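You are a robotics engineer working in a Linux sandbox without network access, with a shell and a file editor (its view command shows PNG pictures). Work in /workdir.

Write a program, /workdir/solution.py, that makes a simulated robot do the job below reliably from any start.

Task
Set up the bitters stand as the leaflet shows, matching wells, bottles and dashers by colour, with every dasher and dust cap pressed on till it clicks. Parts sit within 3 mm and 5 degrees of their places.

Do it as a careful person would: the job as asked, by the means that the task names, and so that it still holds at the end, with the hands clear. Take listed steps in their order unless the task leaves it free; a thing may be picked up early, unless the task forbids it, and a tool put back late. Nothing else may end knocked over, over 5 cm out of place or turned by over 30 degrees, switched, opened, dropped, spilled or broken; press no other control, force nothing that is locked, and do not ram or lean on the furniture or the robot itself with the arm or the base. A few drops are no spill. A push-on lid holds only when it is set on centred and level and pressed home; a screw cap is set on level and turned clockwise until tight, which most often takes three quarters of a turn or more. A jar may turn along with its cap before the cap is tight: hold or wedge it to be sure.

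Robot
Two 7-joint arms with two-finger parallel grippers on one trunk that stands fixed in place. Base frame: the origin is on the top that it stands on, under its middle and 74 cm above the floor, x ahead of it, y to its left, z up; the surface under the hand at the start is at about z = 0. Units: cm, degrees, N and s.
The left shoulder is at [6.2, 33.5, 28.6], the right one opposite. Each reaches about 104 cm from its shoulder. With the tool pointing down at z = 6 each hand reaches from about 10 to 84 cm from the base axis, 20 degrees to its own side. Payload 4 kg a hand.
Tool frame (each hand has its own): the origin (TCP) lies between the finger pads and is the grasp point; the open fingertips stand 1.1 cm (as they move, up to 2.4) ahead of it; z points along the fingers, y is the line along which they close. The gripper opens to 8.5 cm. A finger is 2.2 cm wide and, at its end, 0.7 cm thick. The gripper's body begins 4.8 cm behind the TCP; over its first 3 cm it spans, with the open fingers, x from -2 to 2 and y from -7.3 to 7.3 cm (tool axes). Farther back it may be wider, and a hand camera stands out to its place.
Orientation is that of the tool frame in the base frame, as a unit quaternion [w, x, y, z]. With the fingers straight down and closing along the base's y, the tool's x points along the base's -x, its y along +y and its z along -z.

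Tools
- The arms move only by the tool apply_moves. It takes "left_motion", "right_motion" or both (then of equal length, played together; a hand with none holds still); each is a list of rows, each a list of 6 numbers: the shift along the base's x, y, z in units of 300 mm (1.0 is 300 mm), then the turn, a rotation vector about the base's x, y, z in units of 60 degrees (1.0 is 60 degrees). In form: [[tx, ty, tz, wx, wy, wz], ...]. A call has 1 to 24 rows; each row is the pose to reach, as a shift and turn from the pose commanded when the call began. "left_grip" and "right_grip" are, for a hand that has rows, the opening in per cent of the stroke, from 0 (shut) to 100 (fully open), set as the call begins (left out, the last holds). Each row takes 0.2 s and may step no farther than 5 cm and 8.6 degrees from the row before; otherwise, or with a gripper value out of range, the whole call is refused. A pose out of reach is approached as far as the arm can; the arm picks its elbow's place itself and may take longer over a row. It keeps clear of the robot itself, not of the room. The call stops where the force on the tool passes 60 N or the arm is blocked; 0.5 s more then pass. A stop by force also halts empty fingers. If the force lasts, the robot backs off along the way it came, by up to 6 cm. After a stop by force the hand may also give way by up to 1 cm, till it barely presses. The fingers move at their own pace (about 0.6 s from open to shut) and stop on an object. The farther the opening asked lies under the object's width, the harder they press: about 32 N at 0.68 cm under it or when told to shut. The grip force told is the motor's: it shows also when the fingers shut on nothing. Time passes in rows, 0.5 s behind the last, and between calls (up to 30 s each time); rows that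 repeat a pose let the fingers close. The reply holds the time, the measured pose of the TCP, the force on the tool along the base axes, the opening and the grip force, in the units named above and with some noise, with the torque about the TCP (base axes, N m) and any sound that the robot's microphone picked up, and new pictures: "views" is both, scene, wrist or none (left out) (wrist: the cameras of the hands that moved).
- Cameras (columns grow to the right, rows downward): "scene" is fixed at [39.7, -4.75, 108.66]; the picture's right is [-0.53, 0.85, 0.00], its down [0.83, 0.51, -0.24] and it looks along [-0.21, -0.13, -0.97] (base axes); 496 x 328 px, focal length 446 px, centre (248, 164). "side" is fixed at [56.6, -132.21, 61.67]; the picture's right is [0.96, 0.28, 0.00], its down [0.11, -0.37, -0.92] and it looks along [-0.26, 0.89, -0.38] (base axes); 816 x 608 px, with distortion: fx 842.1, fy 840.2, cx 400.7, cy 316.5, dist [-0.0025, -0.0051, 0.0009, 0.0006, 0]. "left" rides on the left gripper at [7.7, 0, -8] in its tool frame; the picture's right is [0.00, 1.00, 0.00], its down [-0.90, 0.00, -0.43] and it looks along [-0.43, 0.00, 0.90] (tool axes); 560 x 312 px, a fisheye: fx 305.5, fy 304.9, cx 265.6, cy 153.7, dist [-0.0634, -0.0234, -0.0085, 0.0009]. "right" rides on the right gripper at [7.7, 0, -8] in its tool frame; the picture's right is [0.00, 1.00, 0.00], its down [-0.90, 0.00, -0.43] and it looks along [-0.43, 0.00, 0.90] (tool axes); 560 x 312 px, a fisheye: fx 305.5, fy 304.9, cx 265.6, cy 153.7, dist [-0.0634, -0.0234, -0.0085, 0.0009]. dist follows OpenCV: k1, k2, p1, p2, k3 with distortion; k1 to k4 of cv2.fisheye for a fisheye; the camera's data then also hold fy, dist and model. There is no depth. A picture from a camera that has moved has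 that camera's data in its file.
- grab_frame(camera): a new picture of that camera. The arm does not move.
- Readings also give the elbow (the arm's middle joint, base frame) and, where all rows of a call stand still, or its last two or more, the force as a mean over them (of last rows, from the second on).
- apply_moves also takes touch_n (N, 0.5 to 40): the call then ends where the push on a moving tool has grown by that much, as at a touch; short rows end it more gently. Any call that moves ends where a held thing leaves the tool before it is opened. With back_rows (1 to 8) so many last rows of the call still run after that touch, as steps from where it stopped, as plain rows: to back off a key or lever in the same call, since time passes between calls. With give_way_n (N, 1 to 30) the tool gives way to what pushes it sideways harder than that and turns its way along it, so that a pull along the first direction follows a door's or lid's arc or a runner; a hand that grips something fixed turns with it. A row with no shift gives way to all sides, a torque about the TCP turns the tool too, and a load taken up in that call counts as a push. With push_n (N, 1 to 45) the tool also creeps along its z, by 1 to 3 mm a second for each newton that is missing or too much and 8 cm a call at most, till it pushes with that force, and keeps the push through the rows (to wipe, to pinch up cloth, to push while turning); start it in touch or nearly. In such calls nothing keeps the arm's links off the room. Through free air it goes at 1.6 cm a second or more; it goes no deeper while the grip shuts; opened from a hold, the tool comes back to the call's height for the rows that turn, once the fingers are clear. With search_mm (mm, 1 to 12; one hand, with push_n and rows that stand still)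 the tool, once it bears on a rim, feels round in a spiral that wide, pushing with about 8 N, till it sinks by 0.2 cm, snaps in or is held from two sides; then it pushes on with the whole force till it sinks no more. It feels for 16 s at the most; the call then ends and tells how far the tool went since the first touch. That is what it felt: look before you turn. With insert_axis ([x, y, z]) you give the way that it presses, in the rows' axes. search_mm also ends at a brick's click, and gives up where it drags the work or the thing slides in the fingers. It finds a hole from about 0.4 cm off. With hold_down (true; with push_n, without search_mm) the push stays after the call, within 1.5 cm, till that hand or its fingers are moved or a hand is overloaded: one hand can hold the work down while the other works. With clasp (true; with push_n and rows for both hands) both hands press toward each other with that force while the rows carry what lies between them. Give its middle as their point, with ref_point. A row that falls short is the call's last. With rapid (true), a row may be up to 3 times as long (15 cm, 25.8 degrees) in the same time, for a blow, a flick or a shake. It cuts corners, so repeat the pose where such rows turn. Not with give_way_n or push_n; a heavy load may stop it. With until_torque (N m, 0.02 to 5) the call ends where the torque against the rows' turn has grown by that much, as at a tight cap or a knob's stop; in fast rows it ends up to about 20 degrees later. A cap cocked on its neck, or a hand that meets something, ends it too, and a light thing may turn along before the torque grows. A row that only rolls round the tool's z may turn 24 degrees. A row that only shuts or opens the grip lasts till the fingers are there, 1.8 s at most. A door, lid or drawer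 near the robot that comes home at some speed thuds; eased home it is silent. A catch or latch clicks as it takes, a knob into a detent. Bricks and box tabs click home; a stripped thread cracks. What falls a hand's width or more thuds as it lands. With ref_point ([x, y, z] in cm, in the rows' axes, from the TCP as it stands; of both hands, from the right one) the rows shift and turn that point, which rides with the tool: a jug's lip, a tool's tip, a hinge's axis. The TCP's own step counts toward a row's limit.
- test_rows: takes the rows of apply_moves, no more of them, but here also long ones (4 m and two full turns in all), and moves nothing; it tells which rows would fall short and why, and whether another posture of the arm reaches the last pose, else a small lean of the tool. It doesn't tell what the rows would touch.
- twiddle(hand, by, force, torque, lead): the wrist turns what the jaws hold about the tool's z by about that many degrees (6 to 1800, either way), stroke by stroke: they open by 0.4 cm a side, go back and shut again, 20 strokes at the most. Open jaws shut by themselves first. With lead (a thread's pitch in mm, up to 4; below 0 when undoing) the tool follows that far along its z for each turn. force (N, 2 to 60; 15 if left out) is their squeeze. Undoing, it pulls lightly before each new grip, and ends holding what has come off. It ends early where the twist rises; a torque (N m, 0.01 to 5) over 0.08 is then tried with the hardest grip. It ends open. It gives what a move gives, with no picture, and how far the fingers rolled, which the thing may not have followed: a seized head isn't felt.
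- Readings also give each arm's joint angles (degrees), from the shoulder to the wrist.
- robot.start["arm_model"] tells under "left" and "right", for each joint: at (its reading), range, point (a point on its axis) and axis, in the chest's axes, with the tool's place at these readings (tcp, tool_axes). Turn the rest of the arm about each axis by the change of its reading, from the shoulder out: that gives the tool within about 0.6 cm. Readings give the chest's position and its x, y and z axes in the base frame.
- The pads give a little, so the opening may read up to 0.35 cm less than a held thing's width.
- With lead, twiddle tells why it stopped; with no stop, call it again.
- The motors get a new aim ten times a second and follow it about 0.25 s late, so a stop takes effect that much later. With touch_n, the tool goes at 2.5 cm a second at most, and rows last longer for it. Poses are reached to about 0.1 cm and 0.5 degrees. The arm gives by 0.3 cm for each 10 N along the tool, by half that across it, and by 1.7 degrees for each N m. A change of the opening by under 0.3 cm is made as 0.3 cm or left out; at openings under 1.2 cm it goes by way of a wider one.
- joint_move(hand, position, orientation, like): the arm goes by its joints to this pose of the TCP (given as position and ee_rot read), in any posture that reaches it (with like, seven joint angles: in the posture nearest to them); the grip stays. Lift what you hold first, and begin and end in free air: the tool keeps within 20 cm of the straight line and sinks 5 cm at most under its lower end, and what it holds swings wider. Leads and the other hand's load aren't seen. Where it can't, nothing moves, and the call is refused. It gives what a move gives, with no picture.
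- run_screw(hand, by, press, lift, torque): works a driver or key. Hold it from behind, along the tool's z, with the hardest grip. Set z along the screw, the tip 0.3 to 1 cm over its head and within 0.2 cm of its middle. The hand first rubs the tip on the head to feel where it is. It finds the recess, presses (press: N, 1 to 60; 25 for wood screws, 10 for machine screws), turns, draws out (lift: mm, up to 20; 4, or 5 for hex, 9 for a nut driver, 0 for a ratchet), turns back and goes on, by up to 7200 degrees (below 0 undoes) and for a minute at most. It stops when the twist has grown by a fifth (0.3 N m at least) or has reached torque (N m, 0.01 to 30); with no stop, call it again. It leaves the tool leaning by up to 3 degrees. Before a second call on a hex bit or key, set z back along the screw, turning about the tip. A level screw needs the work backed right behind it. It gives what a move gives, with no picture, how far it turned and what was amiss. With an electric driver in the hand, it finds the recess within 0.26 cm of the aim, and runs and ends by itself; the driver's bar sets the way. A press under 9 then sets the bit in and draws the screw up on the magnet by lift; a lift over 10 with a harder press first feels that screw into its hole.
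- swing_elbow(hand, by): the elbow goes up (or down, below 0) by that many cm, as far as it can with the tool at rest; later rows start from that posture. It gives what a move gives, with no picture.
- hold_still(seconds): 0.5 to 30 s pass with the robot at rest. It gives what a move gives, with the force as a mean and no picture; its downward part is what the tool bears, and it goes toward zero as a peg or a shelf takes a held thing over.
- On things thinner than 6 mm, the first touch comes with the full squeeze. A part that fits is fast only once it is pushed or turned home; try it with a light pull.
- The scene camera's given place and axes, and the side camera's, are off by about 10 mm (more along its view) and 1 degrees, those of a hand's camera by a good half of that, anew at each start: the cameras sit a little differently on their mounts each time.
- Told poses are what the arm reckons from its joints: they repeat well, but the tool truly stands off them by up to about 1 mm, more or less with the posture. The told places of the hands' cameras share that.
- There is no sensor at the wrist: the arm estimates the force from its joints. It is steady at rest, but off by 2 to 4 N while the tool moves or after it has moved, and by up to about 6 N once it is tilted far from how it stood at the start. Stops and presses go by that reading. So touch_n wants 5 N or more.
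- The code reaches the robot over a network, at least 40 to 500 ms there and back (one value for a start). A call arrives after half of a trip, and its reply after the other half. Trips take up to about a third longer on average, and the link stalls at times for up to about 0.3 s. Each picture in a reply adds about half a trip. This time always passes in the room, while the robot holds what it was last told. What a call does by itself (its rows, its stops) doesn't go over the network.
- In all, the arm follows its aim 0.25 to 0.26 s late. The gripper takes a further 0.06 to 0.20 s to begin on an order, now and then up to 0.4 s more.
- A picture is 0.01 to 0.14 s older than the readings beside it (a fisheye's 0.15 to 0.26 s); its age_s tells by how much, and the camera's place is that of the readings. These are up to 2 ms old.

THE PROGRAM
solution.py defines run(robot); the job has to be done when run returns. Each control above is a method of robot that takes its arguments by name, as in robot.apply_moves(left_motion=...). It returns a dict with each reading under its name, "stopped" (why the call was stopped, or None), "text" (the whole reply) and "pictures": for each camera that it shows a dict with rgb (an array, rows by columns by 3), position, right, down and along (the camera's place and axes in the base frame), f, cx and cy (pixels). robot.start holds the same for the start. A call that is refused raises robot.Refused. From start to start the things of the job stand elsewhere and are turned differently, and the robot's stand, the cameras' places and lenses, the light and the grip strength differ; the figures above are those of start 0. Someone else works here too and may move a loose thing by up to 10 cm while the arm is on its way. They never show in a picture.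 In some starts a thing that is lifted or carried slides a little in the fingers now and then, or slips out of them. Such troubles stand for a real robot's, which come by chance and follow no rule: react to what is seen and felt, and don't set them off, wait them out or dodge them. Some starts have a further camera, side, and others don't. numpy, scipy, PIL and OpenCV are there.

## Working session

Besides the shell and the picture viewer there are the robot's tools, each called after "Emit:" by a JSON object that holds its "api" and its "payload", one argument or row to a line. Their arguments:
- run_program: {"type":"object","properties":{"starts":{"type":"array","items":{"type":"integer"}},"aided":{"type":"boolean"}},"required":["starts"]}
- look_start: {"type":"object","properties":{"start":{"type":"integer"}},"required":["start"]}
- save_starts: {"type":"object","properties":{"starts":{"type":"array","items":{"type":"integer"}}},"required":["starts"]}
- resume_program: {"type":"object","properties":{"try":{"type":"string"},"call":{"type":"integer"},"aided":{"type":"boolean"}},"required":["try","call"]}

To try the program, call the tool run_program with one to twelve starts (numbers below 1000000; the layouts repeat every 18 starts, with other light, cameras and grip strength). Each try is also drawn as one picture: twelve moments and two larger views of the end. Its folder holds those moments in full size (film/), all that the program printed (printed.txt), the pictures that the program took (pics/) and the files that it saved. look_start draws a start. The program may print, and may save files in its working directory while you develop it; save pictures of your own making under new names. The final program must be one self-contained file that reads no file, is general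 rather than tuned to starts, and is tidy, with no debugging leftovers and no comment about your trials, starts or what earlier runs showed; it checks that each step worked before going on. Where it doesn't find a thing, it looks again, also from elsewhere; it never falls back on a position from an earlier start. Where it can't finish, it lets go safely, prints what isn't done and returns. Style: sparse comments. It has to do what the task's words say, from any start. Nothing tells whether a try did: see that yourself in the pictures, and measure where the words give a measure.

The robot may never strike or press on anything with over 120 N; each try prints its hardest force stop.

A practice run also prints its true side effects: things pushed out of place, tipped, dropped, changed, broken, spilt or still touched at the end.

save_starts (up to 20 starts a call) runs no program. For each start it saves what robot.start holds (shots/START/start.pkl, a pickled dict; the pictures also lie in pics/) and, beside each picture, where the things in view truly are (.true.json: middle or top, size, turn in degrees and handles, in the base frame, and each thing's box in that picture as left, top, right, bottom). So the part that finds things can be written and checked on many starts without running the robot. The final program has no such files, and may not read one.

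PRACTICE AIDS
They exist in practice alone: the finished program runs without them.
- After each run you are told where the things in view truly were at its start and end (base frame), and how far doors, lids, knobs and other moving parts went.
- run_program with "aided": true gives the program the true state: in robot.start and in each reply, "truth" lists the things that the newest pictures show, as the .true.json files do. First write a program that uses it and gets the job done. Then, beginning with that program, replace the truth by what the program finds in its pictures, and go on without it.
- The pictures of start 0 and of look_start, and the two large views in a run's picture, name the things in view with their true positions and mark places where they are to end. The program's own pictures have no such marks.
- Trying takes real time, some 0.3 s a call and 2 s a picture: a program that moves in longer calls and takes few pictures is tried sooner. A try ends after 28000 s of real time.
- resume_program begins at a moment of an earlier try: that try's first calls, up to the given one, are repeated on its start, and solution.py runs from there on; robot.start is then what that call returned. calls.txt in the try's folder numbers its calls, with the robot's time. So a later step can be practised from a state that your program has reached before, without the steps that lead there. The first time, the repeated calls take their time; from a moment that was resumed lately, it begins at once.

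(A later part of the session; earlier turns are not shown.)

```bash
cd /workdir && sed -n 1180,1530p solution.py
```

```text
            legs = [self.ends[0], chain[0]], chain, [chain[-1], self.ends[1]]
            if self.arm.can_follow(np.vstack([between(leg, 3.0) for leg in legs])):
                return legs
        raise NoWay(f"there is no free way for the {self.arm.name} arm")


def grasp_poses(part, hold, aside, poses):
    """Poses with the given yaws and tilts at which the pads take a part, the fingertips just clear of the ground."""
    poses, kind = np.array(poses, float), part.kind
    axes = attitude(poses)
    endwise = abs(axes[..., 1] @ part.axis) > 0.7
    depth = kind.depth + endwise * (fingertip(kind.height) - FINGERTIP)
    poses[..., :3] = part.at(np.where(endwise, kind.height / 2, hold)) - depth[..., None] * axes[..., 2]
    poses[..., :3] += aside * heading(poses[..., 3])
    tilt = np.radians(poses[..., 4])
    lowest = poses[..., 2] - FINGERTIP * np.cos(tilt) - 1.1 * abs(np.sin(tilt))
    raised = np.maximum(part.ground + 0.2 - lowest, 0)
    poses[..., 2] += raised
    return poses, raised


def in_hand(part, tcp, axes):
    return replace(part, foot=(part.foot - tcp) @ axes, axis=part.axis @ axes)


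def centred(load, hold):
    """A part in the tool frame, after the pads have squared it up between them."""
    axis = unit(load.axis * [1, 0, 1])
    return replace(load, foot=load.at(hold) * [1, 0, 1] - hold * axis, axis=axis)


def upright_tilt(load):
    return 90 if load.endwise else np.degrees(np.arctan2(load.axis[0], -load.axis[2]))


def set_poses(load, spot, yaws, lying=False):
    """Poses at which a load stands with its foot on a spot, or lies there."""
    tilt = upright_tilt(load)
    poses = grid([0], [0], [0], np.atleast_1d(yaws), [tilt - 90 * np.sign(tilt) * lying])
    poses[:, :3] = (spot + load.kind.radius * UP - attitude(poses) @ load.centre if lying
                    else spot - attitude(poses) @ load.foot)
    return poses


@dataclass
class Grasp:
    arm: Arm
    part: Part
    hold: float
    aside: float  # how far the pads stand off that place
    rough: bool  # only good for getting the part out of a tight place
    pose: np.ndarray
    merit: float = 0.0
    opening: float = STROKE

    def __post_init__(self):
        self.load = in_hand(self.part, self.pose[:3], attitude(self.pose))
        level = np.r_[self.pose[:4], (max if self.part.lying else min)(self.pose[4], 0)]  # keeps its side in view
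        high = self.arm.lifted(drawn_back(level, max(19.5 - self.pose[2], 8)))
        self.start = drawn_back(self.pose, 8) if self.rough else high

    def aim(self):
        """The pose for the part as it is known now."""
        turn = angle_about(UP, attitude(self.pose) @ self.load.axis, self.part.axis) if self.part.lying else 0
        return grasp_poses(self.part, self.hold, self.aside, self.pose + [0, 0, 0, turn, 0])[0]


class Planner:
    """Chooses how to take parts and where to put them."""

    def __init__(self, room):
        self.room = room
        self.tried = []  # grasps that were used before

    def merit(self, arm, path, balls, opening):
        """How good it is to work at the first pose of a path; below 0: it can't be done."""
        slack = arm.slack(path).min()
        gap = self.room.gaps(arm, path, balls, opening).min() if slack > 0 else -1
        if gap < -0.1:
            return -1.0
        turn = abs(path[0, 3] - arm.pose[3])
        return np.interp(gap, [-0.1, 0.5, 1.5], [2, 4.2, 5]) + min(slack / 12, 1) - turn / 1000

    def grasps(self, arm, part, most_tilt=60, rough=False):
        """The ways in which an arm can take a part, the best first."""
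        holds = [(part.kind.hold, aside, abs(aside)) for aside in ((0, 0.6, -0.6, 1.0, -1.0) if rough else (0,))]
        yaws = np.arange(0, 360, 90 if part.lying and not rough else 15)
        if part.kind is BOTTLE and part.lying:
            holds = [(BOTTLE.middle + off, 0, abs(off)) for off in ((1.5, -1.5, 2.8, -2.6) if rough else (0,))]
            holds, yaws = holds + [(BOTTLE.hold, 0, 4.0)], np.array([0, 180])  # held by its neck, it may swing
        turns = grid([0], [0], [0], yaws + part.lying * bearing(part.axis), np.arange(-most_tilt, most_tilt + 1, 15))
        balls, grasps, axes = self.room.obstacles(arm, [part]), [], attitude(turns)
        for hold, aside, cost in holds:
            poses, raised = grasp_poses(part, hold, aside, turns)
            across, _, ahead = ((part.at(hold) - poses[:, None, :3]) @ axes)[:, 0].T
            on_pads = (raised < (0.85 if part.kind is CAP else 0.7)) & (abs(across) < 1.1) & (ahead < FINGERTIP + 0.25)
            palm_clear = (hold == part.kind.hold) | (abs(axes[..., 2] @ part.axis) < 0.72)
            poses = arm.unwound(poses[on_pads & palm_clear])
            for pose in poses[arm.slack(poses) > 0]:
                grasps += self.openings(Grasp(arm, part, hold, aside, rough, pose), balls, cost)
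        return sorted(grasps, key=lambda grasp: -grasp.merit)

    def openings(self, grasp, balls, cost):
        """A grasp with the fingers narrower each time, till they have room enough."""
        arm, pose, load = grasp.arm, grasp.pose, grasp.load
        path = np.vstack([[drawn_back(pose, by) for by in (0, 1.5, 3)],
                          np.linspace(drawn_back(pose, 6), grasp.start, 4),
                          [shifted(pose, by * UP) for by in (3, 6)]])
        skew = abs(np.sin(2 * np.arcsin(load.axis[1] * 0.999))) * grasp.rough
        cost += max(pose[4] / 10, -pose[4] / 20) if grasp.part.upright else abs(pose[4]) / 90 + 2 * load.endwise + skew
        cost += sum(1.5 for old in self.tried if old.arm is arm and (abs(old.pose - pose) < [2, 2, 2, 35, 5]).all())
        for spare in (2.2, 1.3, 0.7):
            opening = min(load.width + spare + 1.2 * skew, STROKE)
            merit = self.merit(arm, path, balls, opening)
            if merit > 0:
                yield replace(grasp, merit=merit + spare / 2 - cost, opening=opening)
            if merit > 5:
                return

    def placing(self, arm, load, spot, skip=(), rise=9.0, lying=False):
        """The poses, best first, at which an arm can put a load on a spot, and their merits."""
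        poses = arm.unwound(set_poses(load, spot, np.arange(0, 360, 15), lying))
        paths = poses[:, None] + np.outer(np.linspace(0, rise, 4), [0, 0, 1, 0, 0])
        balls = self.room.obstacles(arm, skip)
        merits = np.array([self.merit(arm, path, balls, load.width + 1.6) for path in paths])
        order = np.argsort(-merits)[:(merits > 0).sum()]
        return poses[order], merits[order]

    def fittings(self, part, seat, under, busy):
        """Grasps with which a part can be brought to its seat, the best first."""
        found = []
        for arm in self.room.arms if part.upright else ():
            ends = {}
            for grasp in self.grasps(arm, part, 30):
                if grasp.pose[4] not in ends:
                    ends[grasp.pose[4]] = self.placing(arm, grasp.load, seat, [part, *under])[1].max(initial=-1)
                if ends[grasp.pose[4]] > 0:
                    found.append(replace(grasp, merit=grasp.merit + ends[grasp.pose[4]] / 2 + 1.0 * (arm is busy)))
        return sorted(found, key=lambda grasp: -grasp.merit)

    def free_spots(self, near, skip=()):
        """Spots of the table with much room round them, the best first."""
        spots = self.room.bare
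        clear = gap_to(self.room.obstacles(skip=skip), spots)
        way = length(spots[:, :2] - near[:2]) + length(spots[:, :2] - self.room.stand[:2])
        merits = np.minimum(clear, 10) - 0.1 * way
        chosen = []
        for i in np.argsort(-merits):
            if clear[i] > 4 and all(length(spots[i] - other) > 7 for other in chosen):
                chosen.append(spots[i])
                yield spots[i]

    def shift(self, part, wanted, rough=False):
        """Grasps, spots and yaws (for laying it) that bring a part to where it is as wanted, or can be stood up."""
        grasps = sorted((grasp for arm in self.room.arms for grasp in self.grasps(arm, part, rough=rough)),
                        key=lambda grasp: -grasp.merit)
        grasps = [grasp for grasp in grasps if grasp.hold == grasps[0].hold]
        kinds = {(g.arm, g.pose[4], g.load.endwise, round(upright_tilt(g.load))): g for g in reversed(grasps)}
        kinds = sorted(kinds.values(), key=lambda grasp: -grasp.merit)
        spots = list(itertools.islice(self.free_spots(part.centre, [part]), 36))
        for spot in spots if part.upright or not rough else ():
            ways = [g for g in kinds if abs(upright_tilt(g.load)) < MOST_TILT
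                    and len(self.placing(g.arm, g.load, spot, [part])[0]) > 2]
            if ways and self.suppose(part, replace(part, foot=spot, axis=UP), wanted):
                yield from ((grasp, spot, None) for grasp in ways)
        kinds = [g for g in kinds if not part.upright and abs(abs(upright_tilt(g.load)) - 90) < MOST_TILT]
        for spot, grasp in itertools.product(spots, kinds):
            for pose in self.placing(grasp.arm, grasp.load, spot, [part], lying=True)[0][::2]:
                axes = attitude(pose)
                laid = replace(part, foot=pose[:3] + axes @ grasp.load.foot, axis=axes @ grasp.load.axis)
                if self.suppose(part, laid, self.can_stand_up):
                    yield grasp, spot, pose[3]
        if not rough:
            yield from self.shift(part, wanted, rough=True)

    def can_stand_up(self, part):
        return any(abs(upright_tilt(grasp.load)) < 50 and grasp.merit > 5
                   for arm in self.room.arms for grasp in self.grasps(arm, part))

    def suppose(self, part, moved, test):
        """What a test says of a part if it were moved."""
        parts = self.room.parts
        self.room.parts = [moved if p is part else p for p in parts]
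        try:
            return test(moved)
        finally:
            self.room.parts = parts


class Eyes:
    """Keeps the room up to date from the hands' pictures."""

    def __init__(self, robot, room):
        self.robot, self.room = robot, room

    def look(self, arm):
        return Picture(arm, self.robot.grab_frame(camera=arm.name)["pictures"][arm.name])

    def find_fixtures(self, pictures):
        """Tells whether the stand and the leaflet are known now."""
        room = self.room
        room.veil(pictures)
        room.stand = find_stand(pictures)
        room.leaflet = None if room.stand is None else find_leaflet(pictures, room.stand)
        if room.leaflet is not None:
            room.wall = find_wall(pictures, room.leaflet)
            room.settle_arms()
        return room.leaflet is not None

    def track_stand(self, pictures, guess=None, arm=None):
        """Bring the stand's place up to date; tells whether it is about where it was thought to be."""
        room = self.room
        room.veil(pictures, stand=False)
        stand, agreement = fit_stand(pictures, room.stand if guess is None else guess, arm)
        if agreement and agreement > 0.5:
            room.stand = stand
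            for (kind, colour), part in room.home.items():
                if length((part.foot - room.well(colour))[:2]) > 0.4:
                    part.foot = room.seat(kind, colour)
        return agreement is None or agreement > 0.5

    def score(self, pictures, part):
        self.room.veil(pictures, [part])
        return likeness(pictures, part, part.foot[None], part.axis[None])[0]

    def shows(self, pictures, part):
        """Whether a part is in its seat; None if that is out of view."""
        score = self.score(pictures, part)
        agreement = fit_part(pictures, part, [0.15, 0.15, 0.08])[1]
        return score + agreement > part.kind.match if agreement else None

    def check_stand(self, pictures):
        """Bring the record of what sits on the stand in line with the pictures; tells whether it was right."""
        room, before = self.room, dict(self.room.home)
        for colour in COLOURS:
            for part in room.stack(colour)[::-1]:
                if self.shows(pictures, part) in (True, None):
                    break
                room.parts.remove(room.home.pop((part.kind, colour)))
            for kind in KINDS[len(room.stack(colour)):]:
                part = Part(kind, "black" if kind is CAP else colour, room.seat(kind, colour))
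                if not self.shows(pictures, part):
                    break
                room.parts.append(part)
                room.home[kind, colour] = part
        return room.home == before

    def take_stock(self, pictures, leniency=0.0):
        """Find all parts afresh; tells whether none is missing."""
        room = self.room
        room.parts, room.block = list(room.home.values()), None
        if not self.track_stand(pictures):
            room.parts = []
            room.veil(pictures, stand=False)
            self.track_stand(pictures, find_stand(pictures))
            room.parts = list(room.home.values())
        self.check_stand(pictures)
        for kind in (BOTTLE, DASHER):
            balls = room.veil(pictures)
            for colour in room.wanting(kind):
                room.parts += find_parts(pictures, kind, colour, balls, room.stand, leniency)
        room.veil(pictures)
        dashers = [part for part in room.loose(DASHER) if part.upright]
        room.block = find_block(pictures, [part for part in dashers if part.in_block])
        for part in dashers if room.block is not None else ():
            off = length((placed(room.block, np.outer(HOLES, [1, 0, 0])) - part.foot)[:, :2]).min()
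            part.foot[2] = DASHER.rests[int(off < 1.5)]
            room.veil(pictures, [part])
            part.foot = fit_part(pictures, part, [0.3, 0.3, 0.01])[0].foot
        balls = room.veil(pictures)
        room.parts += find_parts(pictures, CAP, "black", balls, room.stand, leniency, len(room.wanting(CAP)))
        room.bare, room.clutter = survey_table(pictures, room.veil(pictures))
        return len(room.parts) == len(KINDS) * len(COLOURS)

    def track(self, pictures, part, reach=0.0, swing=0):
        """Bring a part's place up to date; tells whether it is still about there."""
        swing *= part.lying
        guesses = [(part, self.score(pictures, part))]
        guesses += [settle(pictures, part.turned(angle), reach) for angle in range(-swing, swing + 1, 10) if reach]
        doubt = [0.3, 0.3, 0.06] if reach else [0.15, 0.15, 0.08]
        fits = [(guess, score, *fit_part(pictures, guess, doubt, UP, min(swing, 6))) for guess, score in guesses]
        guess, score, fitted, agreement = max(fits, key=lambda fit: fit[1] + 3 * fit[3])
        if score + agreement < (0.72 if reach else 0.55):
            return False
        found = fitted if agreement > 0.3 else guess
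        part.foot, part.axis = found.foot, found.axis
        return True

    def check_posture(self, picture, cap):
        """From afar, a lying cap is much like a standing one; tells whether a near look bears the record out."""
        found = postures([picture], CAP, cap.colour, cap.centre * [1, 1, 0], self.room.veil([picture], [cap]))
        best, merit = max(found, key=lambda match: match[1] + 0.15 * (match[0].lying == cap.lying), default=(cap, 0))
        if merit < CAP.least or best.lying == cap.lying:
            return True
        cap.foot, cap.axis = best.foot, best.axis
        return False

    def check_load(self, picture):
        """Bring the place of a part in the fingers up to date; it may have slid down there."""
        arm, part = picture.arm, picture.arm.carried()
        picture.cover(np.zeros((0, 4)))
        fits = [fit_part([picture], replace(part, foot=part.foot - slide * UP), [0.08, 0.08, 0.15 if slide else 0.08])
                for slide in np.arange(0, part.kind.slide, 0.3)]
        found, agreement = max(fits, key=lambda fit: fit[1] + 0.13 * (fit is fits[0]))
        load = in_hand(found, arm.tcp, arm.axes)
        if agreement > 0.3:
            arm.load = load

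    def is_bare(self, picture, spot):
        picture.cover(np.vstack([self.room.veil([]), picture.load * [1, 1, 1, 1.3]]))
        index, seen = picture.locate(spot + grid(np.arange(-3, 3.1, 0.5), np.arange(-3, 3.1, 0.5), [0]))
        return (picture.maps["brown"][index][seen] < 0.2).sum() < 0.3 * seen.sum() + 5


class Job:
    def __init__(self, robot):
        self.arms = [Arm(robot, name) for name in ("left", "right")]
        self.room = Room(self.arms)
        self.eyes, self.planner = Eyes(robot, self.room), Planner(self.room)
        self.busy = None  # the arm at work; the other one is in its berth
        self.calibrated = False
        self.rounds = 0

    def travel(self, arm, goal, floor=19.0, opening=None):
        width = arm.opening if opening is None else opening
        for leg in Router(self.room, arm, goal, width).legs(floor):
            if np.ptp(leg, axis=0).max() > 0.02:
                arm.follow(between(leg, 3.2 if arm.load else 4.4), grip=opening)
                opening = None
        if opening is not None:
            arm.grip(opening)

    def park(self, arm):
        if length(self.room.berths[arm][:3] - arm.pose[:3]) > 5:
            with contextlib.suppress(NoWay):
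                self.travel(arm, self.room.berths[arm])

    def use(self, arm):
        self.park(self.arms[arm is self.arms[0]])
        self.busy = arm

    def views(self, arm, poses):
        """Pictures from those of some poses that the arm can get to."""
        pictures = []
        for pose in poses:
            pose = arm.lifted(arm.unwound(pose))
            if arm.slack(pose) > 0 and self.room.gaps(arm, pose[None], self.room.obstacles(arm), STROKE)[0] > 1.5:
                self.use(arm)
                with contextlib.suppress(NoWay):
                    self.travel(arm, pose, opening=STROKE)
                    pictures.append(self.eyes.look(arm))
```

```bash
cd /workdir && sed -n 1530,1860p solution.py
```

```text
                    pictures.append(self.eyes.look(arm))
        return pictures

    def first_look(self):
        """Turn each hand round above the table, to find the stand and the leaflet."""
        pictures = [self.eyes.look(arm) for arm in self.arms]
        for arm in self.arms:
            arm.move(arm.lifted(shifted(arm.pose, [-6 * (0 < self.rounds < 3), 0, 0]), 37))
            arm.untangle()
        for tilt, turns in ((0, [45, 135, 225, 315]), (15, [90, 180, 270])):
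            for arm in self.arms:
                azimuth = arm.azimuth(arm.pose)
                for turn in turns[::1 if arm.pose[3] - azimuth < 180 else -1]:
                    with contextlib.suppress(NoWay):
                        arm.move(np.r_[arm.pose[:3], azimuth + turn, tilt])
                    pictures.append(self.eyes.look(arm))
                arm.gain = wood_gain([p.data["rgb"] for p in pictures if p.arm is arm])
            if self.eyes.find_fixtures(pictures):
                return pictures
        self.rounds += 1
        raise Trouble("the stand and its leaflet are not to be seen")

    def over_stand(self, arm, shots):
        stand = self.room.stand
        azimuth = bearing(np.r_[stand[:2], 0] - arm.shoulder)
        return [np.r_[placed(stand, [[along, 0, height]])[0], azimuth + turn, 0] for along, height, turn in shots]

    def over_table(self, arm, spread=(1, 1)):
        """Poses that show the arm's side of the table, other ones each time."""
        side = np.sign(arm.shoulder[1])
        shift = [5 * np.sin(self.rounds * 2.0), 8 * np.sin(self.rounds * 1.3), 0, 50 * self.rounds, 0]
        poses = np.array([(52, 20, 36, 200, 0), (38, 24, 34, 180, 0), (38, 28, 32, 270, 0), (28, 6, 30, 120, 0)])
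        return (poses + shift) * [spread[0], spread[1] * side, 1, side, 1]

    def calibrate(self, pictures):
        """Fit each hand's camera to the stand's rings, seen from all round."""
        shots = [(0, 24, 40), (5, 18, 110), (-5, 24, 180), (-5, 18, 250), (5, 24, 320)]
        for arm in self.arms[::-1]:
            pictures += self.views(arm, [*self.over_table(arm), *self.over_stand(arm, shots)])
            if not self.eyes.track_stand([p for p in pictures if p.arm is arm], arm=arm):
                raise Trouble(f"the {arm.name} camera cannot be fitted to the stand")
        self.room.tall = find_tall_things(pictures, self.room.veil(pictures))
        self.calibrated = True
        return pictures

    def survey(self, pictures):
        """Look round, farther afield each time, till all parts are found."""
        for spread in ((1, 1), (1.2, 1.9), (0.6, 0.5)):
            if pictures and self.eyes.take_stock(pictures):
                return
            self.rounds += 1
            for arm in sorted(self.arms, key=lambda arm: arm is not self.busy):
                over_stand = self.over_stand(arm, [(0, 27, 90 + 70 * self.rounds)])
                pictures += self.views(arm, [*self.over_table(arm, spread), *over_stand])
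        self.eyes.take_stock(pictures, leniency=0.12)

    def approach(self, grasps):
        """Go to the start of the first of some grasps that the arm has a way to."""
        for grasp in grasps[:30:5]:
            self.planner.tried.append(grasp)
            self.use(grasp.arm)
            with contextlib.suppress(NoWay):
                self.travel(grasp.arm, grasp.start, opening=grasp.opening)
                if grasp.arm.can_follow(between([grasp.start, drawn_back(grasp.pose, 6), grasp.pose], 3.0)):
                    return grasp
        raise Trouble(f"there is no way to the {grasps[0].part}")

    def pick(self, grasps):
        """Take a part up; gives the arm that has it."""
        grasp = self.approach(grasps)
        arm, part = grasp.arm, grasp.part
        pictures = [self.eyes.look(arm)]
        if part.kind is CAP and not self.eyes.check_posture(pictures[0], part):
            raise Rethink
        if not self.eyes.track(pictures, part, 0.9, 40):
            raise Trouble(f"the {part} is no longer where it was")
        if abs(grasp.aim()[3] - grasp.pose[3]) > 12:
            raise Rethink
        above = 0.7 * (part.balls()[:, 2].max() - grasp.aim()[2]) + 4.5
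        arm.move(drawn_back(grasp.aim(), max(above, 3)))
        if arm.lower(grasp.aim(), 9, 0.45):
            raise Trouble(f"the fingers met something on their way to the {part}")
        pictures.append(self.eyes.look(arm))
        if not self.eyes.track(pictures, part, 0.9):
            raise Trouble(f"the {part} is not between the fingers")
        if part.kind is CAP and is_reversed(pictures[-1], part):
            part.foot, part.axis = part.at(CAP.height), -part.axis
            arm.move(drawn_back(arm.pose, 5), 1.5)
            raise Rethink
        if abs(grasp.aim() - arm.pose)[:3].max() > 0.08:
            arm.move(grasp.aim(), 0.3)
        load = in_hand(part, arm.tcp, arm.axes)
        arm.grip(0, pressing=True)
        if arm.opening < SHUT or abs(arm.opening - load.width) > 0.25 and not grasp.rough:
            arm.grip(grasp.opening, pressing=True)
            raise Trouble(f"the fingers did not close on the {part}")
        arm.load = load if load.endwise else centred(load, grasp.hold)
        self.room.parts.remove(part)
        arm.move(shifted(arm.pose, 2.5 * UP), 1.0)
        return arm

    def carry(self, arm, poses, rise):
        """Bring the load over the first of some poses that the arm has a way to."""
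        for pose in poses[:12:2]:
            with contextlib.suppress(NoWay):
                self.travel(arm, shifted(pose, rise * UP), floor=0)
                if arm.can_follow(between([arm.pose, pose], 3.0)):
                    return pose
        raise NoWay(f"there is no way to carry the {arm.load}")

    def release(self, arm):
        """Open the fingers and lift them off the part."""
        part, width, arm.load = arm.carried(), arm.opening, None
        self.room.parts.append(part)
        arm.grip(width + 1.6, pressing=True)
        if width > 2 * BOTTLE.radius - 0.5:
            arm.move(drawn_back(arm.pose, 6), 1.5)
        arm.move(shifted(arm.pose, (6 if part.kind is DASHER else 4) * UP), 1.5)
        return part

    def set_down(self, arm, spot, yaw=None):
        """Stand the load on a spot, or lay it there with the tool at a yaw."""
        lying = yaw is not None
        poses = self.planner.placing(arm, arm.load, spot, lying=lying)[0]
        if lying:
            poses = poses[np.argsort(abs((poses[:, 3] - yaw + 180) % 360 - 180))]
        yaw = self.carry(arm, poses, 3)[3]
        picture = self.eyes.look(arm)
        self.eyes.check_load(picture)
        if not self.eyes.is_bare(picture, spot):
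            raise NoWay(f"the spot for the {arm.load} is not free")
        pose = set_poses(arm.load, spot, yaw, lying)[0]
        arm.move(shifted(pose, 1.2 * UP), 1.0)
        if not any(arm.lower(shifted(pose, -depth * UP), 5, 0.08) for depth in (1, 2.5, 4)):
            raise Trouble(f"the {arm.load} did not come to rest")
        arm.move(shifted(arm.pose, 0.02 * UP), pressing=True)
        part = self.release(arm)
        part.axis = unit(part.axis * [1, 1, 0]) if lying else UP
        part.foot[2] = part.kind.radius * lying

    def put_away(self, arm):
        """Set the load down wherever there is room."""
        ways = [None, arm.pose[3]] if abs(upright_tilt(arm.load)) < MOST_TILT else [arm.pose[3]]
        for yaw, spot in itertools.product(ways, itertools.islice(self.planner.free_spots(arm.tcp), 8)):
            with contextlib.suppress(NoWay):
                return self.set_down(arm, spot, yaw)
        raise Trouble(f"there is no room for the {arm.load}")

    def target(self, pictures, kind, colour):
        """Where a part's foot is to go, from a look at what takes it."""
        under = self.room.stack(colour)[-1:]
        if not any(self.eyes.track(pictures, part) for part in under) and not self.eyes.track_stand(pictures):
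            raise Trouble("the stand is no longer where it was")
        return np.r_[under[0].foot[:2], kind.seat] if under else self.room.seat(kind, colour)

    def insert(self, arm, colour):
        """Bring the load to its seat, press it home and let go."""
        room, kind = self.room, arm.load.kind
        poses = self.planner.placing(arm, arm.load, room.seat(kind, colour), room.stack(colour))[0]
        yaw = self.carry(arm, poses, kind.entry + 5.5)[3]
        if arm.opening < kind.width - 0.25:
            raise Trouble(f"the {arm.load} has shifted in the fingers")
        pictures = []
        for rise in (0.9, 0.6):
            pictures.append(self.eyes.look(arm))
            self.eyes.check_load(pictures[-1])
            pose = set_poses(arm.load, self.target(pictures, kind, colour), yaw)[0]
            arm.move(shifted(pose, (kind.entry + rise) * UP), 1.5)
        room.pressed.discard((kind, colour))
        arm.clicks = 0
        short = self.feel_in(arm, pose)
        if kind is not BOTTLE and short < 0.85 and self.press(arm, (20, 23, 26)):
            room.pressed.add((kind, colour))
        elif short > (kind.entry - 0.55 if kind is BOTTLE else 0.4):
            arm.move(shifted(pose, (kind.entry + 2) * UP), 1.0)
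            raise Trouble(f"the {arm.load} did not go in")
        arm.move(shifted(arm.pose, 0.025 * max(arm.push(), 0) * UP), pressing=True)
        room.home[kind, colour] = part = self.release(arm)
        part.foot[2], part.axis = kind.seat, UP
        if not self.eyes.track([self.eyes.look(arm)], part):
            raise Trouble(f"the {part} does not show in its seat")

    def feel_in(self, arm, pose):
        """Lower the load into its seat, trying round about where it lands on the rim; tells how far short it stays."""
        kind = arm.load.kind
        rings = [r * 1.3 * kind.play * heading(pose[3] + np.arange(0, 360, 60 / r)) for r in (1, 2, 3)]
        for hop in np.vstack([0 * UP, *rings]):
            aim = shifted(pose, hop)
            if hop.any():
                arm.move(shifted(arm.pose, 0.35 * UP), pressing=True)
                arm.move(np.r_[aim[:2], arm.pose[2:]])
            touched = arm.lower(shifted(aim, -1.2 * UP), 6, 0.11)
            if not touched:
                break
            if arm.tcp[2] - pose[2] < kind.entry - 0.55:
                return arm.tcp[2] - pose[2]
        return np.inf

    def press(self, arm, forces):
        """Push down with one force after the other, till it clicks; tells whether it did."""
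        for force in forces:
            if not arm.clicks:
                start = np.r_[arm.pose[:2], arm.aim[2], arm.pose[3:]]
                goal = shifted(start, -(0.08 + 0.035 * max(force - arm.push(), 0)) * UP)
                arm.follow(np.linspace(start, goal, 6)[1:], pressing=True)
        return arm.clicks > 0

    def press_home(self, seat):
        """Press on the top of a part that sits loose in its seat, with the shut fingertips."""
        part = self.room.home[seat]
        below_tips = replace(part, foot=(FINGERTIP + part.kind.height) * UP, axis=-UP)
        for arm in sorted(self.arms, key=lambda arm: arm is not self.busy):
            for pose in self.planner.placing(arm, below_tips, part.foot, self.room.stack(seat[1]))[0][:1]:
                self.use(arm)
                self.travel(arm, shifted(pose, 4 * UP), opening=3.0)
                self.eyes.track([self.eyes.look(arm)], part)
                pose[:2] = part.foot[:2]
                arm.move(shifted(pose, 2.0 * UP), 0.5, grip=0)
                arm.clicks = 0
                seated = arm.lower(shifted(pose, -0.6 * UP), 7, 0.12) and arm.tcp[2] < pose[2] + 0.9
                clicked = seated and self.press(arm, (22, 28, 34))
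                arm.move(shifted(pose, 3 * UP), 1.0)
                if not seated:
                    raise Trouble(f"the {part} is not in its seat")
                if not clicked:
                    print(f"The {part} was pressed firmly, but no click was heard.")
                return self.room.pressed.add(seat)
        raise Trouble(f"the {part} is out of reach")

    def shift(self, part, wanted):
        """Move a part to a free spot, if there is a way to."""
        for grasp, spot, yaw in self.planner.shift(part, wanted):
            self.set_down(self.pick([grasp]), spot, yaw)
            return True
        return False

    def fittings(self, part, colour):
        return self.planner.fittings(part, self.room.seat(part.kind, colour), self.room.stack(colour), self.busy)

    def step(self, kind):
        """Fit one part of a kind, or else make way for that."""
        room = self.room
        parts = list(filter(room.over_stand, room.loose(kind))) or room.loose(kind)
        pairs = [(part, room.wanting(kind)[0] if kind is CAP else part.colour) for part in parts]
        if not pairs:
            raise Trouble(f"a {kind.name} is missing")
        ways = [(grasps, colour) for part, colour in pairs if (grasps := self.fittings(part, colour))]
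        if ways:
            grasps, colour = max(ways, key=lambda way: way[0][0].merit)
            if grasps[0].merit > 5 or len(ways) == len(pairs):
                return self.insert(self.pick(grasps), colour)
        for part, colour in pairs:
            if self.shift(part, lambda moved: self.fittings(moved, colour)):
                return
        for other in room.loose():
            if any(0 < length(other.centre - part.centre) < 12 for part, _ in pairs) and self.shift(other, bool):
                return
        raise Trouble(f"no {kind.name} is within reach")

    def recover(self):
        """Put down what is in the fingers and take the hands up."""
        for arm in self.arms:
            arm.reply = arm.robot.hold_still(seconds=1)
            arm.sync()
            arm.lift_elbow()
            if arm.load and arm.opening > SHUT:
                self.put_away(arm)
            arm.load = None
            if arm.pose[2] < 19:
                arm.move(drawn_back(arm.pose, 5), 1.5, pressing=True)

    def prepare(self):
        if self.calibrated:
            self.recover()
        self.survey([] if self.calibrated else self.calibrate(self.first_look()))

    def assemble(self):
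        room, idle = self.room, 0
        while room.unpressed() or any(map(room.wanting, KINDS)):
            fitted = len(room.home)
            if room.unpressed():
                self.press_home(room.unpressed()[0])
            else:
                with contextlib.suppress(Rethink):
                    self.step(next(filter(room.wanting, KINDS)))
            idle = idle + 1 if len(room.home) == fitted else 0
            if idle > MOST_SHIFTS:
                raise Trouble("moving the parts about does not help")
        pictures = self.views(self.busy, self.over_stand(self.busy, [(0, 30, 90), (0, 30, 180), (0, 30, 270)]))
        if pictures and not (self.eyes.track_stand(pictures) and self.eyes.check_stand(pictures)):
            raise Trouble("the stand does not look as it should")

    def work(self):
        setbacks = most = 0
        while setbacks < MOST_SETBACKS:
            try:
                self.prepare()
                return self.assemble()
            except Trouble as trouble:
                print(f"Setback: {trouble}.")
                setbacks = 1 if len(self.room.home) > most else setbacks + 1
                most = max(most, len(self.room.home))
                for arm in self.arms:
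                    arm.sync()

    def finish(self):
        """Let go, get the hands clear and tell what is left to do."""
        for arm in self.arms if self.calibrated else ():
            with contextlib.suppress(Trouble):
                if arm.load:
                    self.recover()
            with contextlib.suppress(Trouble):
                if arm.load:
                    arm.lower(np.r_[arm.pose[:2], FINGERTIP, arm.pose[3:]], 6, 0.4)
                    self.release(arm)
                self.park(arm)
        for kind in KINDS:
            for colour in self.room.wanting(kind):
                print(f"Not done: the {kind.name} for the {colour} well.")
        for kind, colour in self.room.unpressed():
            print(f"Not done: the {kind.name} on the {colour} bottle is not pressed home.")


def run(robot):
    job = Job(robot)
    try:
        job.work()
    finally:
        job.finish()
```

Emit:
{"api": "run_program", "payload": {
  "starts": [200,201,202,203,204,205,206,207],
  "aided": false
}}

```text
start 200: the program ran to its end; ended at 831 s after 467 calls; force stops 0; side effects: none; picture: runs/045_start200/film.png
truly, at the start (base frame, cm): bitters stand middle [39.9, -2.1, 2.1], turned 90.0 degrees; red bitters bottle middle [28.3, 5.6, 6.8], turned 19.0 degrees; green bitters bottle middle [36.5, 23.6, 6.8], turned -39.0 degrees; yellow bitters bottle middle [14.8, 20.4, 6.8], turned 63.0 degrees; purple bitters bottle middle [24.5, 15.8, 6.8], turned 35.0 degrees; red dasher middle [8.7, -20.8, 3.0], turned 108.0 degrees; dust cap middle [27.3, -16.0, 1.1], turned 77.0 degrees; green dasher middle [25.3, -7.5, 3.0], turned 15.0 degrees; dust cap middle [42.8, -31.2, 1.1], turned 54.0 degrees; yellow dasher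 middle [15.6, -32.7, 3.0], turned -167.0 degrees; dust cap middle [41.0, -20.5, 1.1], turned 104.0 degrees; purple dasher middle [16.2, -13.3, 3.0], turned 33.0 degrees; dust cap middle [33.3, -29.2, 1.1], turned -86.0 degrees; leaflet middle [58.6, -5.5, 13.3], turned -85.0 degrees; nozzle middle [36.3, -58.6, 2.5], turned 172.0 degrees; nozzle rest middle [36.3, -59.5, 0.7], turned -90.0 degrees
truly, at the end (base frame, cm): bitters stand middle [39.9, -2.1, 2.1], turned 90.0 degrees; red bitters bottle middle [39.9, -13.2, 8.0], turned 19.0 degrees; green bitters bottle middle [39.9, -5.8, 8.0], turned -39.0 degrees; yellow bitters bottle middle [40.0, 1.5, 8.0], turned 63.0 degrees; purple bitters bottle middle [39.9, 9.0, 8.0], turned 35.0 degrees; red dasher middle [39.9, -13.2, 16.3], turned 108.0 degrees; dust cap middle [39.9, -13.2, 18.9], turned 77.0 degrees; green dasher middle [39.9, -5.8, 16.3], turned 15.0 degrees; dust cap middle [40.0, 1.5, 18.9], turned 69.0 degrees; yellow dasher middle [40.0, 1.5, 16.3], turned -122.0 degrees; dust cap middle [39.9, 9.0, 18.9], turned 104.0 degrees; purple dasher middle [39.9, 9.0, 16.3], turned 33.0 degrees; dust cap middle [39.9, -5.8, 18.9], turned -87.0 degrees

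start 201: the program ran to its end; ended at 830 s after 481 calls; force stops 0; side effects: none; picture: runs/045_start201/film.png
truly, at the start (base frame, cm): bitters stand middle [32.0, -3.2, 2.1], turned -88.0 degrees; red bitters bottle middle [12.8, 13.1, 6.8], turned 125.0 degrees; green bitters bottle middle [26.7, 33.0, 6.8], turned 97.0 degrees; yellow bitters bottle middle [8.5, 24.3, 6.8], turned -171.0 degrees; purple bitters bottle middle [39.3, 19.9, 6.8], turned -46.0 degrees; red dasher middle [29.1, -22.8, 3.0], turned -155.0 degrees; dust cap middle [41.7, -18.9, 1.1], turned 123.0 degrees; green dasher middle [21.3, -9.8, 3.0], turned 75.0 degrees; dust cap middle [39.3, -36.8, 1.1], turned -154.0 degrees; yellow dasher middle [30.4, -34.9, 1.3], turned -91.0 degrees; dust cap middle [51.2, -22.6, 1.1], turned -123.0 degrees; purple dasher middle [16.1, -18.4, 3.0], turned 147.0 degrees; dust cap middle [37.4, -27.3, 1.1], turned -175.0 degrees; leaflet middle [58.5, 3.0, 13.3], turned -95.0 degrees; drying block middle [22.3, -27.0, 1.0], turned -90.0 degrees; nozzle middle [36.3, -58.6, 2.5], turned 172.0 degrees
truly, at the end (base frame, cm): bitters stand middle [32.0, -3.2, 2.1], turned -88.0 degrees; red bitters bottle middle [31.5, 8.0, 8.0], turned 125.0 degrees; green bitters bottle middle [31.9, 0.6, 8.0], turned 98.0 degrees; yellow bitters bottle middle [32.2, -6.9, 8.0], turned -170.0 degrees; purple bitters bottle middle [32.5, -14.3, 8.0], turned -61.0 degrees; red dasher middle [31.5, 8.0, 16.3], turned -140.0 degrees; dust cap middle [31.5, 8.0, 18.9], turned 125.0 degrees; green dasher middle [31.9, 0.6, 16.3], turned 74.0 degrees; dust cap middle [31.9, 0.6, 18.9], turned -150.0 degrees; yellow dasher middle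 [32.2, -6.9, 16.3], turned 34.0 degrees; dust cap middle [32.5, -14.3, 18.9], turned -109.0 degrees; purple dasher middle [32.5, -14.3, 16.3], turned 146.0 degrees; dust cap middle [32.2, -6.9, 18.9], turned -176.0 degrees

start 202: the program ran to its end; ended at 727 s after 456 calls; force stops 0; side effects: none; picture: runs/045_start202/film.png
truly, at the start (base frame, cm): bitters stand middle [42.1, 0.7, 2.1], turned 93.0 degrees; red bitters bottle middle [18.2, 7.3, 6.8], turned 58.0 degrees; green bitters bottle middle [23.0, 21.3, 6.8], turned -77.0 degrees; yellow bitters bottle middle [27.4, 41.7, 6.8], turned 47.0 degrees; purple bitters bottle middle [29.9, 13.8, 6.8], turned 83.0 degrees; red dasher middle [16.5, -18.7, 3.0], turned -88.0 degrees; dust cap middle [27.6, -12.9, 1.1], turned -13.0 degrees; green dasher middle [11.0, 6.8, 3.0], turned -71.0 degrees; dust cap middle [44.8, -18.6, 1.1], turned 43.0 degrees; yellow dasher middle [28.3, -28.5, 3.0], turned -99.0 degrees; dust cap middle [32.9, -10.2, 1.1], turned 83.0 degrees; purple dasher middle [27.5, -2.6, 3.0], turned 49.0 degrees; dust cap middle [42.6, -32.9, 1.1], turned -53.0 degrees; leaflet middle [59.1, 3.9, 13.3], turned -92.0 degrees; nozzle middle [36.3, -48.6, 2.5], turned 172.0 degrees; nozzle rest middle [36.3, -49.5, 0.7], turned -90.0 degrees
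truly, at the end (base frame, cm): bitters stand middle [42.1, 0.7, 2.1], turned 93.0 degrees; red bitters bottle middle [42.7, -10.4, 8.0], turned 58.0 degrees; green bitters bottle middle [42.3, -2.9, 8.0], turned -78.0 degrees; yellow bitters bottle middle [42.0, 4.4, 8.0], turned 62.0 degrees; purple bitters bottle middle [41.5, 11.9, 8.0], turned 86.0 degrees; red dasher middle [42.7, -10.4, 16.3], turned -87.0 degrees; dust cap middle [42.7, -10.4, 18.9], turned -14.0 degrees; green dasher middle [42.3, -2.9, 16.3], turned -71.0 degrees; dust cap middle [41.5, 11.9, 18.9], turned 43.0 degrees; yellow dasher middle [42.0, 4.4, 16.3], turned -99.0 degrees; dust cap middle [42.3, -2.9, 18.9], turned 83.0 degrees; purple dasher middle [41.5, 11.9, 16.3], turned 51.0 degrees; dust cap middle [42.0, 4.4, 18.9], turned -38.0 degrees

start 203: the program ran to its end; ended at 757 s after 450 calls; force stops 0; side effects: none; picture: runs/045_start203/film.png
truly, at the start (base frame, cm): bitters stand middle [39.4, 5.3, 2.1], turned -88.0 degrees; red bitters bottle middle [15.6, 29.6, 6.8], turned -131.0 degrees; green bitters bottle middle [32.8, 44.6, 6.8], turned -107.0 degrees; yellow bitters bottle middle [24.2, 38.2, 6.8], turned -70.0 degrees; purple bitters bottle middle [27.2, 16.2, 6.8], turned 5.0 degrees; red dasher middle [12.4, -10.7, 3.0], turned 161.0 degrees; dust cap middle [40.9, -22.3, 1.1], turned 98.0 degrees; green dasher middle [29.2, -7.1, 3.0], turned 142.0 degrees; dust cap middle [30.1, -15.6, 1.1], turned 93.0 degrees; yellow dasher middle [13.4, -21.2, 3.0], turned -20.0 degrees; dust cap middle [35.9, -21.6, 1.1], turned -171.0 degrees; purple dasher middle [30.6, -0.1, 3.0], turned -82.0 degrees; dust cap middle [48.1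, -20.5, 1.1], turned 171.0 degrees; leaflet middle [59.3, 8.4, 13.3], turned -85.0 degrees; nozzle middle [36.3, -48.6, 2.5], turned 172.0 degrees; nozzle rest middle [36.3, -49.5, 0.7], turned -90.0 degrees
truly, at the end (base frame, cm): bitters stand middle [39.4, 5.3, 2.1], turned -88.0 degrees; red bitters bottle middle [39.1, 16.3, 8.0], turned -100.0 degrees; green bitters bottle middle [39.3, 8.9, 8.0], turned -105.0 degrees; yellow bitters bottle middle [39.6, 1.6, 8.0], turned -100.0 degrees; purple bitters bottle middle [39.8, -5.9, 8.0], turned 5.0 degrees; red dasher middle [39.1, 16.3, 16.3], turned 161.0 degrees; dust cap middle [39.6, 1.6, 18.9], turned 97.0 degrees; green dasher middle [39.3, 8.9, 16.3], turned 144.0 degrees; dust cap middle [39.1, 16.3, 18.9], turned 108.0 degrees; yellow dasher middle [39.6, 1.6, 16.3], turned -19.0 degrees; dust cap middle [39.3, 8.9, 18.9], turned -172.0 degrees; purple dasher middle [39.8, -5.9, 16.3], turned -97.0 degrees; dust cap middle [39.8, -5.9, 18.9], turned 171.0 degrees

start 204: the program ran to its end; ended at 813 s after 507 calls; force stops 0; side effects: none; picture: runs/045_start204/film.png
truly, at the start (base frame, cm): bitters stand middle [36.7, 9.8, 2.1], turned -89.0 degrees; red bitters bottle middle [22.9, 29.0, 6.8], turned -174.0 degrees; green bitters bottle middle [43.9, 35.9, 6.8], turned -38.0 degrees; yellow bitters bottle middle [15.9, 34.2, 6.8], turned 12.0 degrees; purple bitters bottle middle [33.1, 35.8, 6.8], turned 9.0 degrees; red dasher middle [35.3, -21.7, 3.0], turned 126.0 degrees; dust cap middle [31.6, -10.9, 1.1], turned -12.0 degrees; green dasher middle [29.4, -3.1, 3.0], turned 11.0 degrees; dust cap middle [27.5, -18.8, 1.1], turned 60.0 degrees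; yellow dasher middle [4.6, -15.5, 3.0], turned -152.0 degrees; dust cap middle [36.3, -14.6, 1.1], turned -168.0 degrees; purple dasher middle [8.8, -0.5, 3.0], turned -44.0 degrees; dust cap middle [44.6, -18.2, 1.1], turned -16.0 degrees; leaflet middle [53.8, 6.5, 13.3], turned -86.0 degrees; drying block middle [22.3, -12.0, 1.0], turned -90.0 degrees; nozzle middle [36.3, -43.6, 2.5], turned 172.0 degrees
truly, at the end (base frame, cm): bitters stand middle [36.7, 9.8, 2.1], turned -89.0 degrees; red bitters bottle middle [36.4, 20.8, 8.0], turned -173.0 degrees; green bitters bottle middle [36.6, 13.5, 8.0], turned -21.0 degrees; yellow bitters bottle middle [36.9, 6.1, 8.0], turned -47.0 degrees; purple bitters bottle middle [36.9, -1.3, 8.0], turned 9.0 degrees; red dasher middle [36.4, 20.8, 16.3], turned 126.0 degrees; dust cap middle [36.4, 20.8, 18.9], turned -13.0 degrees; green dasher middle [36.6, 13.5, 16.3], turned 10.0 degrees; dust cap middle [36.9, 6.1, 18.9], turned 60.0 degrees; yellow dasher middle [36.9, 6.1, 16.3], turned -152.0 degrees; dust cap middle [36.6, 13.5, 18.9], turned -167.0 degrees; purple dasher middle [36.9, -1.3, 16.3], turned -45.0 degrees; dust cap middle [36.9, -1.3, 18.9], turned -17.0 degrees
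Setback: the green bottle slipped out of the fingers.

start 205: the program ran to its end; ended at 840 s after 498 calls; force stops 0; side effects: none; picture: runs/045_start205/film.png
truly, at the start (base frame, cm): bitters stand middle [31.6, -3.4, 2.1], turned -94.0 degrees; red bitters bottle middle [8.6, 9.1, 6.8], turned -8.0 degrees; green bitters bottle middle [31.4, 35.1, 6.8], turned -18.0 degrees; yellow bitters bottle middle [20.6, 30.7, 6.8], turned 70.0 degrees; purple bitters bottle middle [27.2, 19.2, 6.8], turned 111.0 degrees; red dasher middle [22.3, -19.9, 3.6], turned 90.0 degrees; dust cap middle [38.9, -14.1, 1.1], turned -127.0 degrees; green dasher middle [15.9, -8.5, 3.0], turned 96.0 degrees; dust cap middle [28.6, -24.4, 1.1], turned -123.0 degrees; yellow dasher middle [13.8, -28.1, 1.3], turned -97.0 degrees; dust cap middle [51.4, -16.2, 1.1], turned 70.0 degrees; purple dasher middle [13.3, -15.4, 3.0], turned -148.0 degrees; dust cap middle [43.6, -19.3, 1.1], turned 83.0 degrees; leaflet middle [49.7, 15.1, 13.3], turned -91.0 degrees; nozzle middle [36.3, -48.6, 2.5], turned 172.0 degrees; nozzle rest middle [36.3, -49.5, 0.7], turned -90.0 degrees
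truly, at the end (base frame, cm): bitters stand middle [31.6, -3.4, 2.1], turned -94.0 degrees; red bitters bottle middle [32.5, 7.7, 8.0], turned -23.0 degrees; green bitters bottle middle [31.9, 0.3, 8.0], turned -18.0 degrees; yellow bitters bottle middle [31.4, -7.1, 8.0], turned 25.0 degrees; purple bitters bottle middle [30.8, -14.5, 8.0], turned 111.0 degrees; red dasher middle [32.5, 7.7, 16.3], turned 90.0 degrees; dust cap middle [31.4, -7.1, 18.9], turned -127.0 degrees; green dasher middle [31.9, 0.3, 16.3], turned 109.0 degrees; dust cap middle [30.8, -14.5, 18.9], turned -109.0 degrees; yellow dasher middle [31.4, -7.1, 16.3], turned 110.0 degrees; dust cap middle [32.5, 7.7, 18.9], turned 69.0 degrees; purple dasher middle [30.8, -14.5, 16.3], turned -149.0 degrees; dust cap middle [31.9, 0.3, 18.9], turned 82.0 degrees

start 206: the program ran to its end; ended at 975 s after 591 calls; force stops 0; side effects: none; picture: runs/045_start206/film.png
truly, at the start (base frame, cm): bitters stand middle [36.4, -9.4, 2.1], turned -102.0 degrees; red bitters bottle middle [18.0, 12.1, 6.8], turned 101.0 degrees; green bitters bottle middle [33.4, 29.5, 6.8], turned -2.0 degrees; yellow bitters bottle middle [18.2, 35.0, 6.8], turned -16.0 degrees; purple bitters bottle middle [34.4, 17.0, 6.8], turned 136.0 degrees; red dasher middle [18.4, -26.3, 3.0], turned -15.0 degrees; dust cap middle [36.5, -27.6, 1.1], turned -44.0 degrees; green dasher middle [25.0, -3.9, 3.0], turned 141.0 degrees; dust cap middle [37.8, -38.3, 1.1], turned -34.0 degrees; yellow dasher middle [28.2, -46.4, 1.3], turned -163.0 degrees; dust cap middle [42.0, -29.0, 1.1], turned 108.0 degrees; purple dasher middle [22.4, -15.0, 3.0], turned 16.0 degrees; dust cap middle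 [45.2, -32.9, 1.1], turned -133.0 degrees; leaflet middle [61.3, -8.0, 13.3], turned -92.0 degrees; nozzle middle [36.3, -58.6, 2.5], turned 172.0 degrees; nozzle rest middle [36.3, -59.5, 0.7], turned -90.0 degrees
truly, at the end (base frame, cm): bitters stand middle [36.4, -9.4, 2.1], turned -102.0 degrees; red bitters bottle middle [38.8, 1.5, 8.0], turned 116.0 degrees; green bitters bottle middle [37.2, -5.8, 8.0], turned -7.0 degrees; yellow bitters bottle middle [35.6, -13.2, 8.0], turned 0.0 degrees; purple bitters bottle middle [34.1, -20.3, 8.0], turned 121.0 degrees; red dasher middle [38.8, 1.5, 16.3], turned -1.0 degrees; dust cap middle [34.1, -20.3, 18.9], turned -14.0 degrees; green dasher middle [37.2, -5.8, 16.3], turned 141.0 degrees; dust cap middle [35.6, -13.2, 18.9], turned -46.0 degrees; yellow dasher middle [35.6, -13.2, 16.3], turned 86.0 degrees; dust cap middle [37.2, -5.8, 18.9], turned 108.0 degrees; purple dasher middle [34.1, -20.3, 16.3], turned 18.0 degrees; dust cap middle [38.8, 1.5, 18.9], turned -133.0 degrees
Setback: the yellow bottle slipped out of the fingers.

start 207: the program ran to its end; ended at 776 s after 435 calls; force stops 0; side effects: none; picture: runs/045_start207/film.png
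truly, at the start (base frame, cm): bitters stand middle [42.2, 11.5, 2.1], turned 85.0 degrees; red bitters bottle middle [35.0, 39.2, 6.8], turned -104.0 degrees; green bitters bottle middle [32.2, 47.8, 6.8], turned 88.0 degrees; yellow bitters bottle middle [19.4, 51.0, 6.8], turned -134.0 degrees; purple bitters bottle middle [20.2, 21.3, 6.8], turned -5.0 degrees; red dasher middle [11.8, -2.7, 3.0], turned -1.0 degrees; dust cap middle [31.8, -4.9, 1.1], turned 161.0 degrees; green dasher middle [27.3, 17.1, 3.0], turned -117.0 degrees; dust cap middle [32.8, -19.7, 1.1], turned 58.0 degrees; yellow dasher middle [38.2, -12.3, 3.0], turned -106.0 degrees; dust cap middle [46.1, -8.9, 1.1], turned -153.0 degrees; purple dasher middle [20.4, 5.4, 3.0], turned -124.0 degrees; dust cap middle [45.0, -18.9, 1.1], turned 32.0 degrees; drying block middle [22.3, -12.0, 1.0], turned -90.0 degrees; leaflet middle [60.1, 13.9, 13.3], turned -89.0 degrees
truly, at the end (base frame, cm): bitters stand middle [42.2, 11.5, 2.1], turned 85.0 degrees; red bitters bottle middle [41.2, 0.5, 8.0], turned -102.0 degrees; green bitters bottle middle [41.9, 7.7, 8.0], turned 88.0 degrees; yellow bitters bottle middle [42.6, 15.2, 8.0], turned -133.0 degrees; purple bitters bottle middle [43.3, 22.4, 8.0], turned 10.0 degrees; red dasher middle [41.2, 0.5, 16.3], turned -1.0 degrees; dust cap middle [43.3, 22.4, 18.9], turned 161.0 degrees; green dasher middle [41.9, 7.7, 16.3], turned -132.0 degrees; dust cap middle [41.2, 0.5, 18.9], turned 57.0 degrees; yellow dasher middle [42.6, 15.2, 16.3], turned -105.0 degrees; dust cap middle [42.6, 15.2, 18.9], turned -152.0 degrees; purple dasher middle [43.3, 22.4, 16.3], turned -108.0 degrees; dust cap middle [41.9, 7.7, 18.9], turned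 32.0 degrees
```

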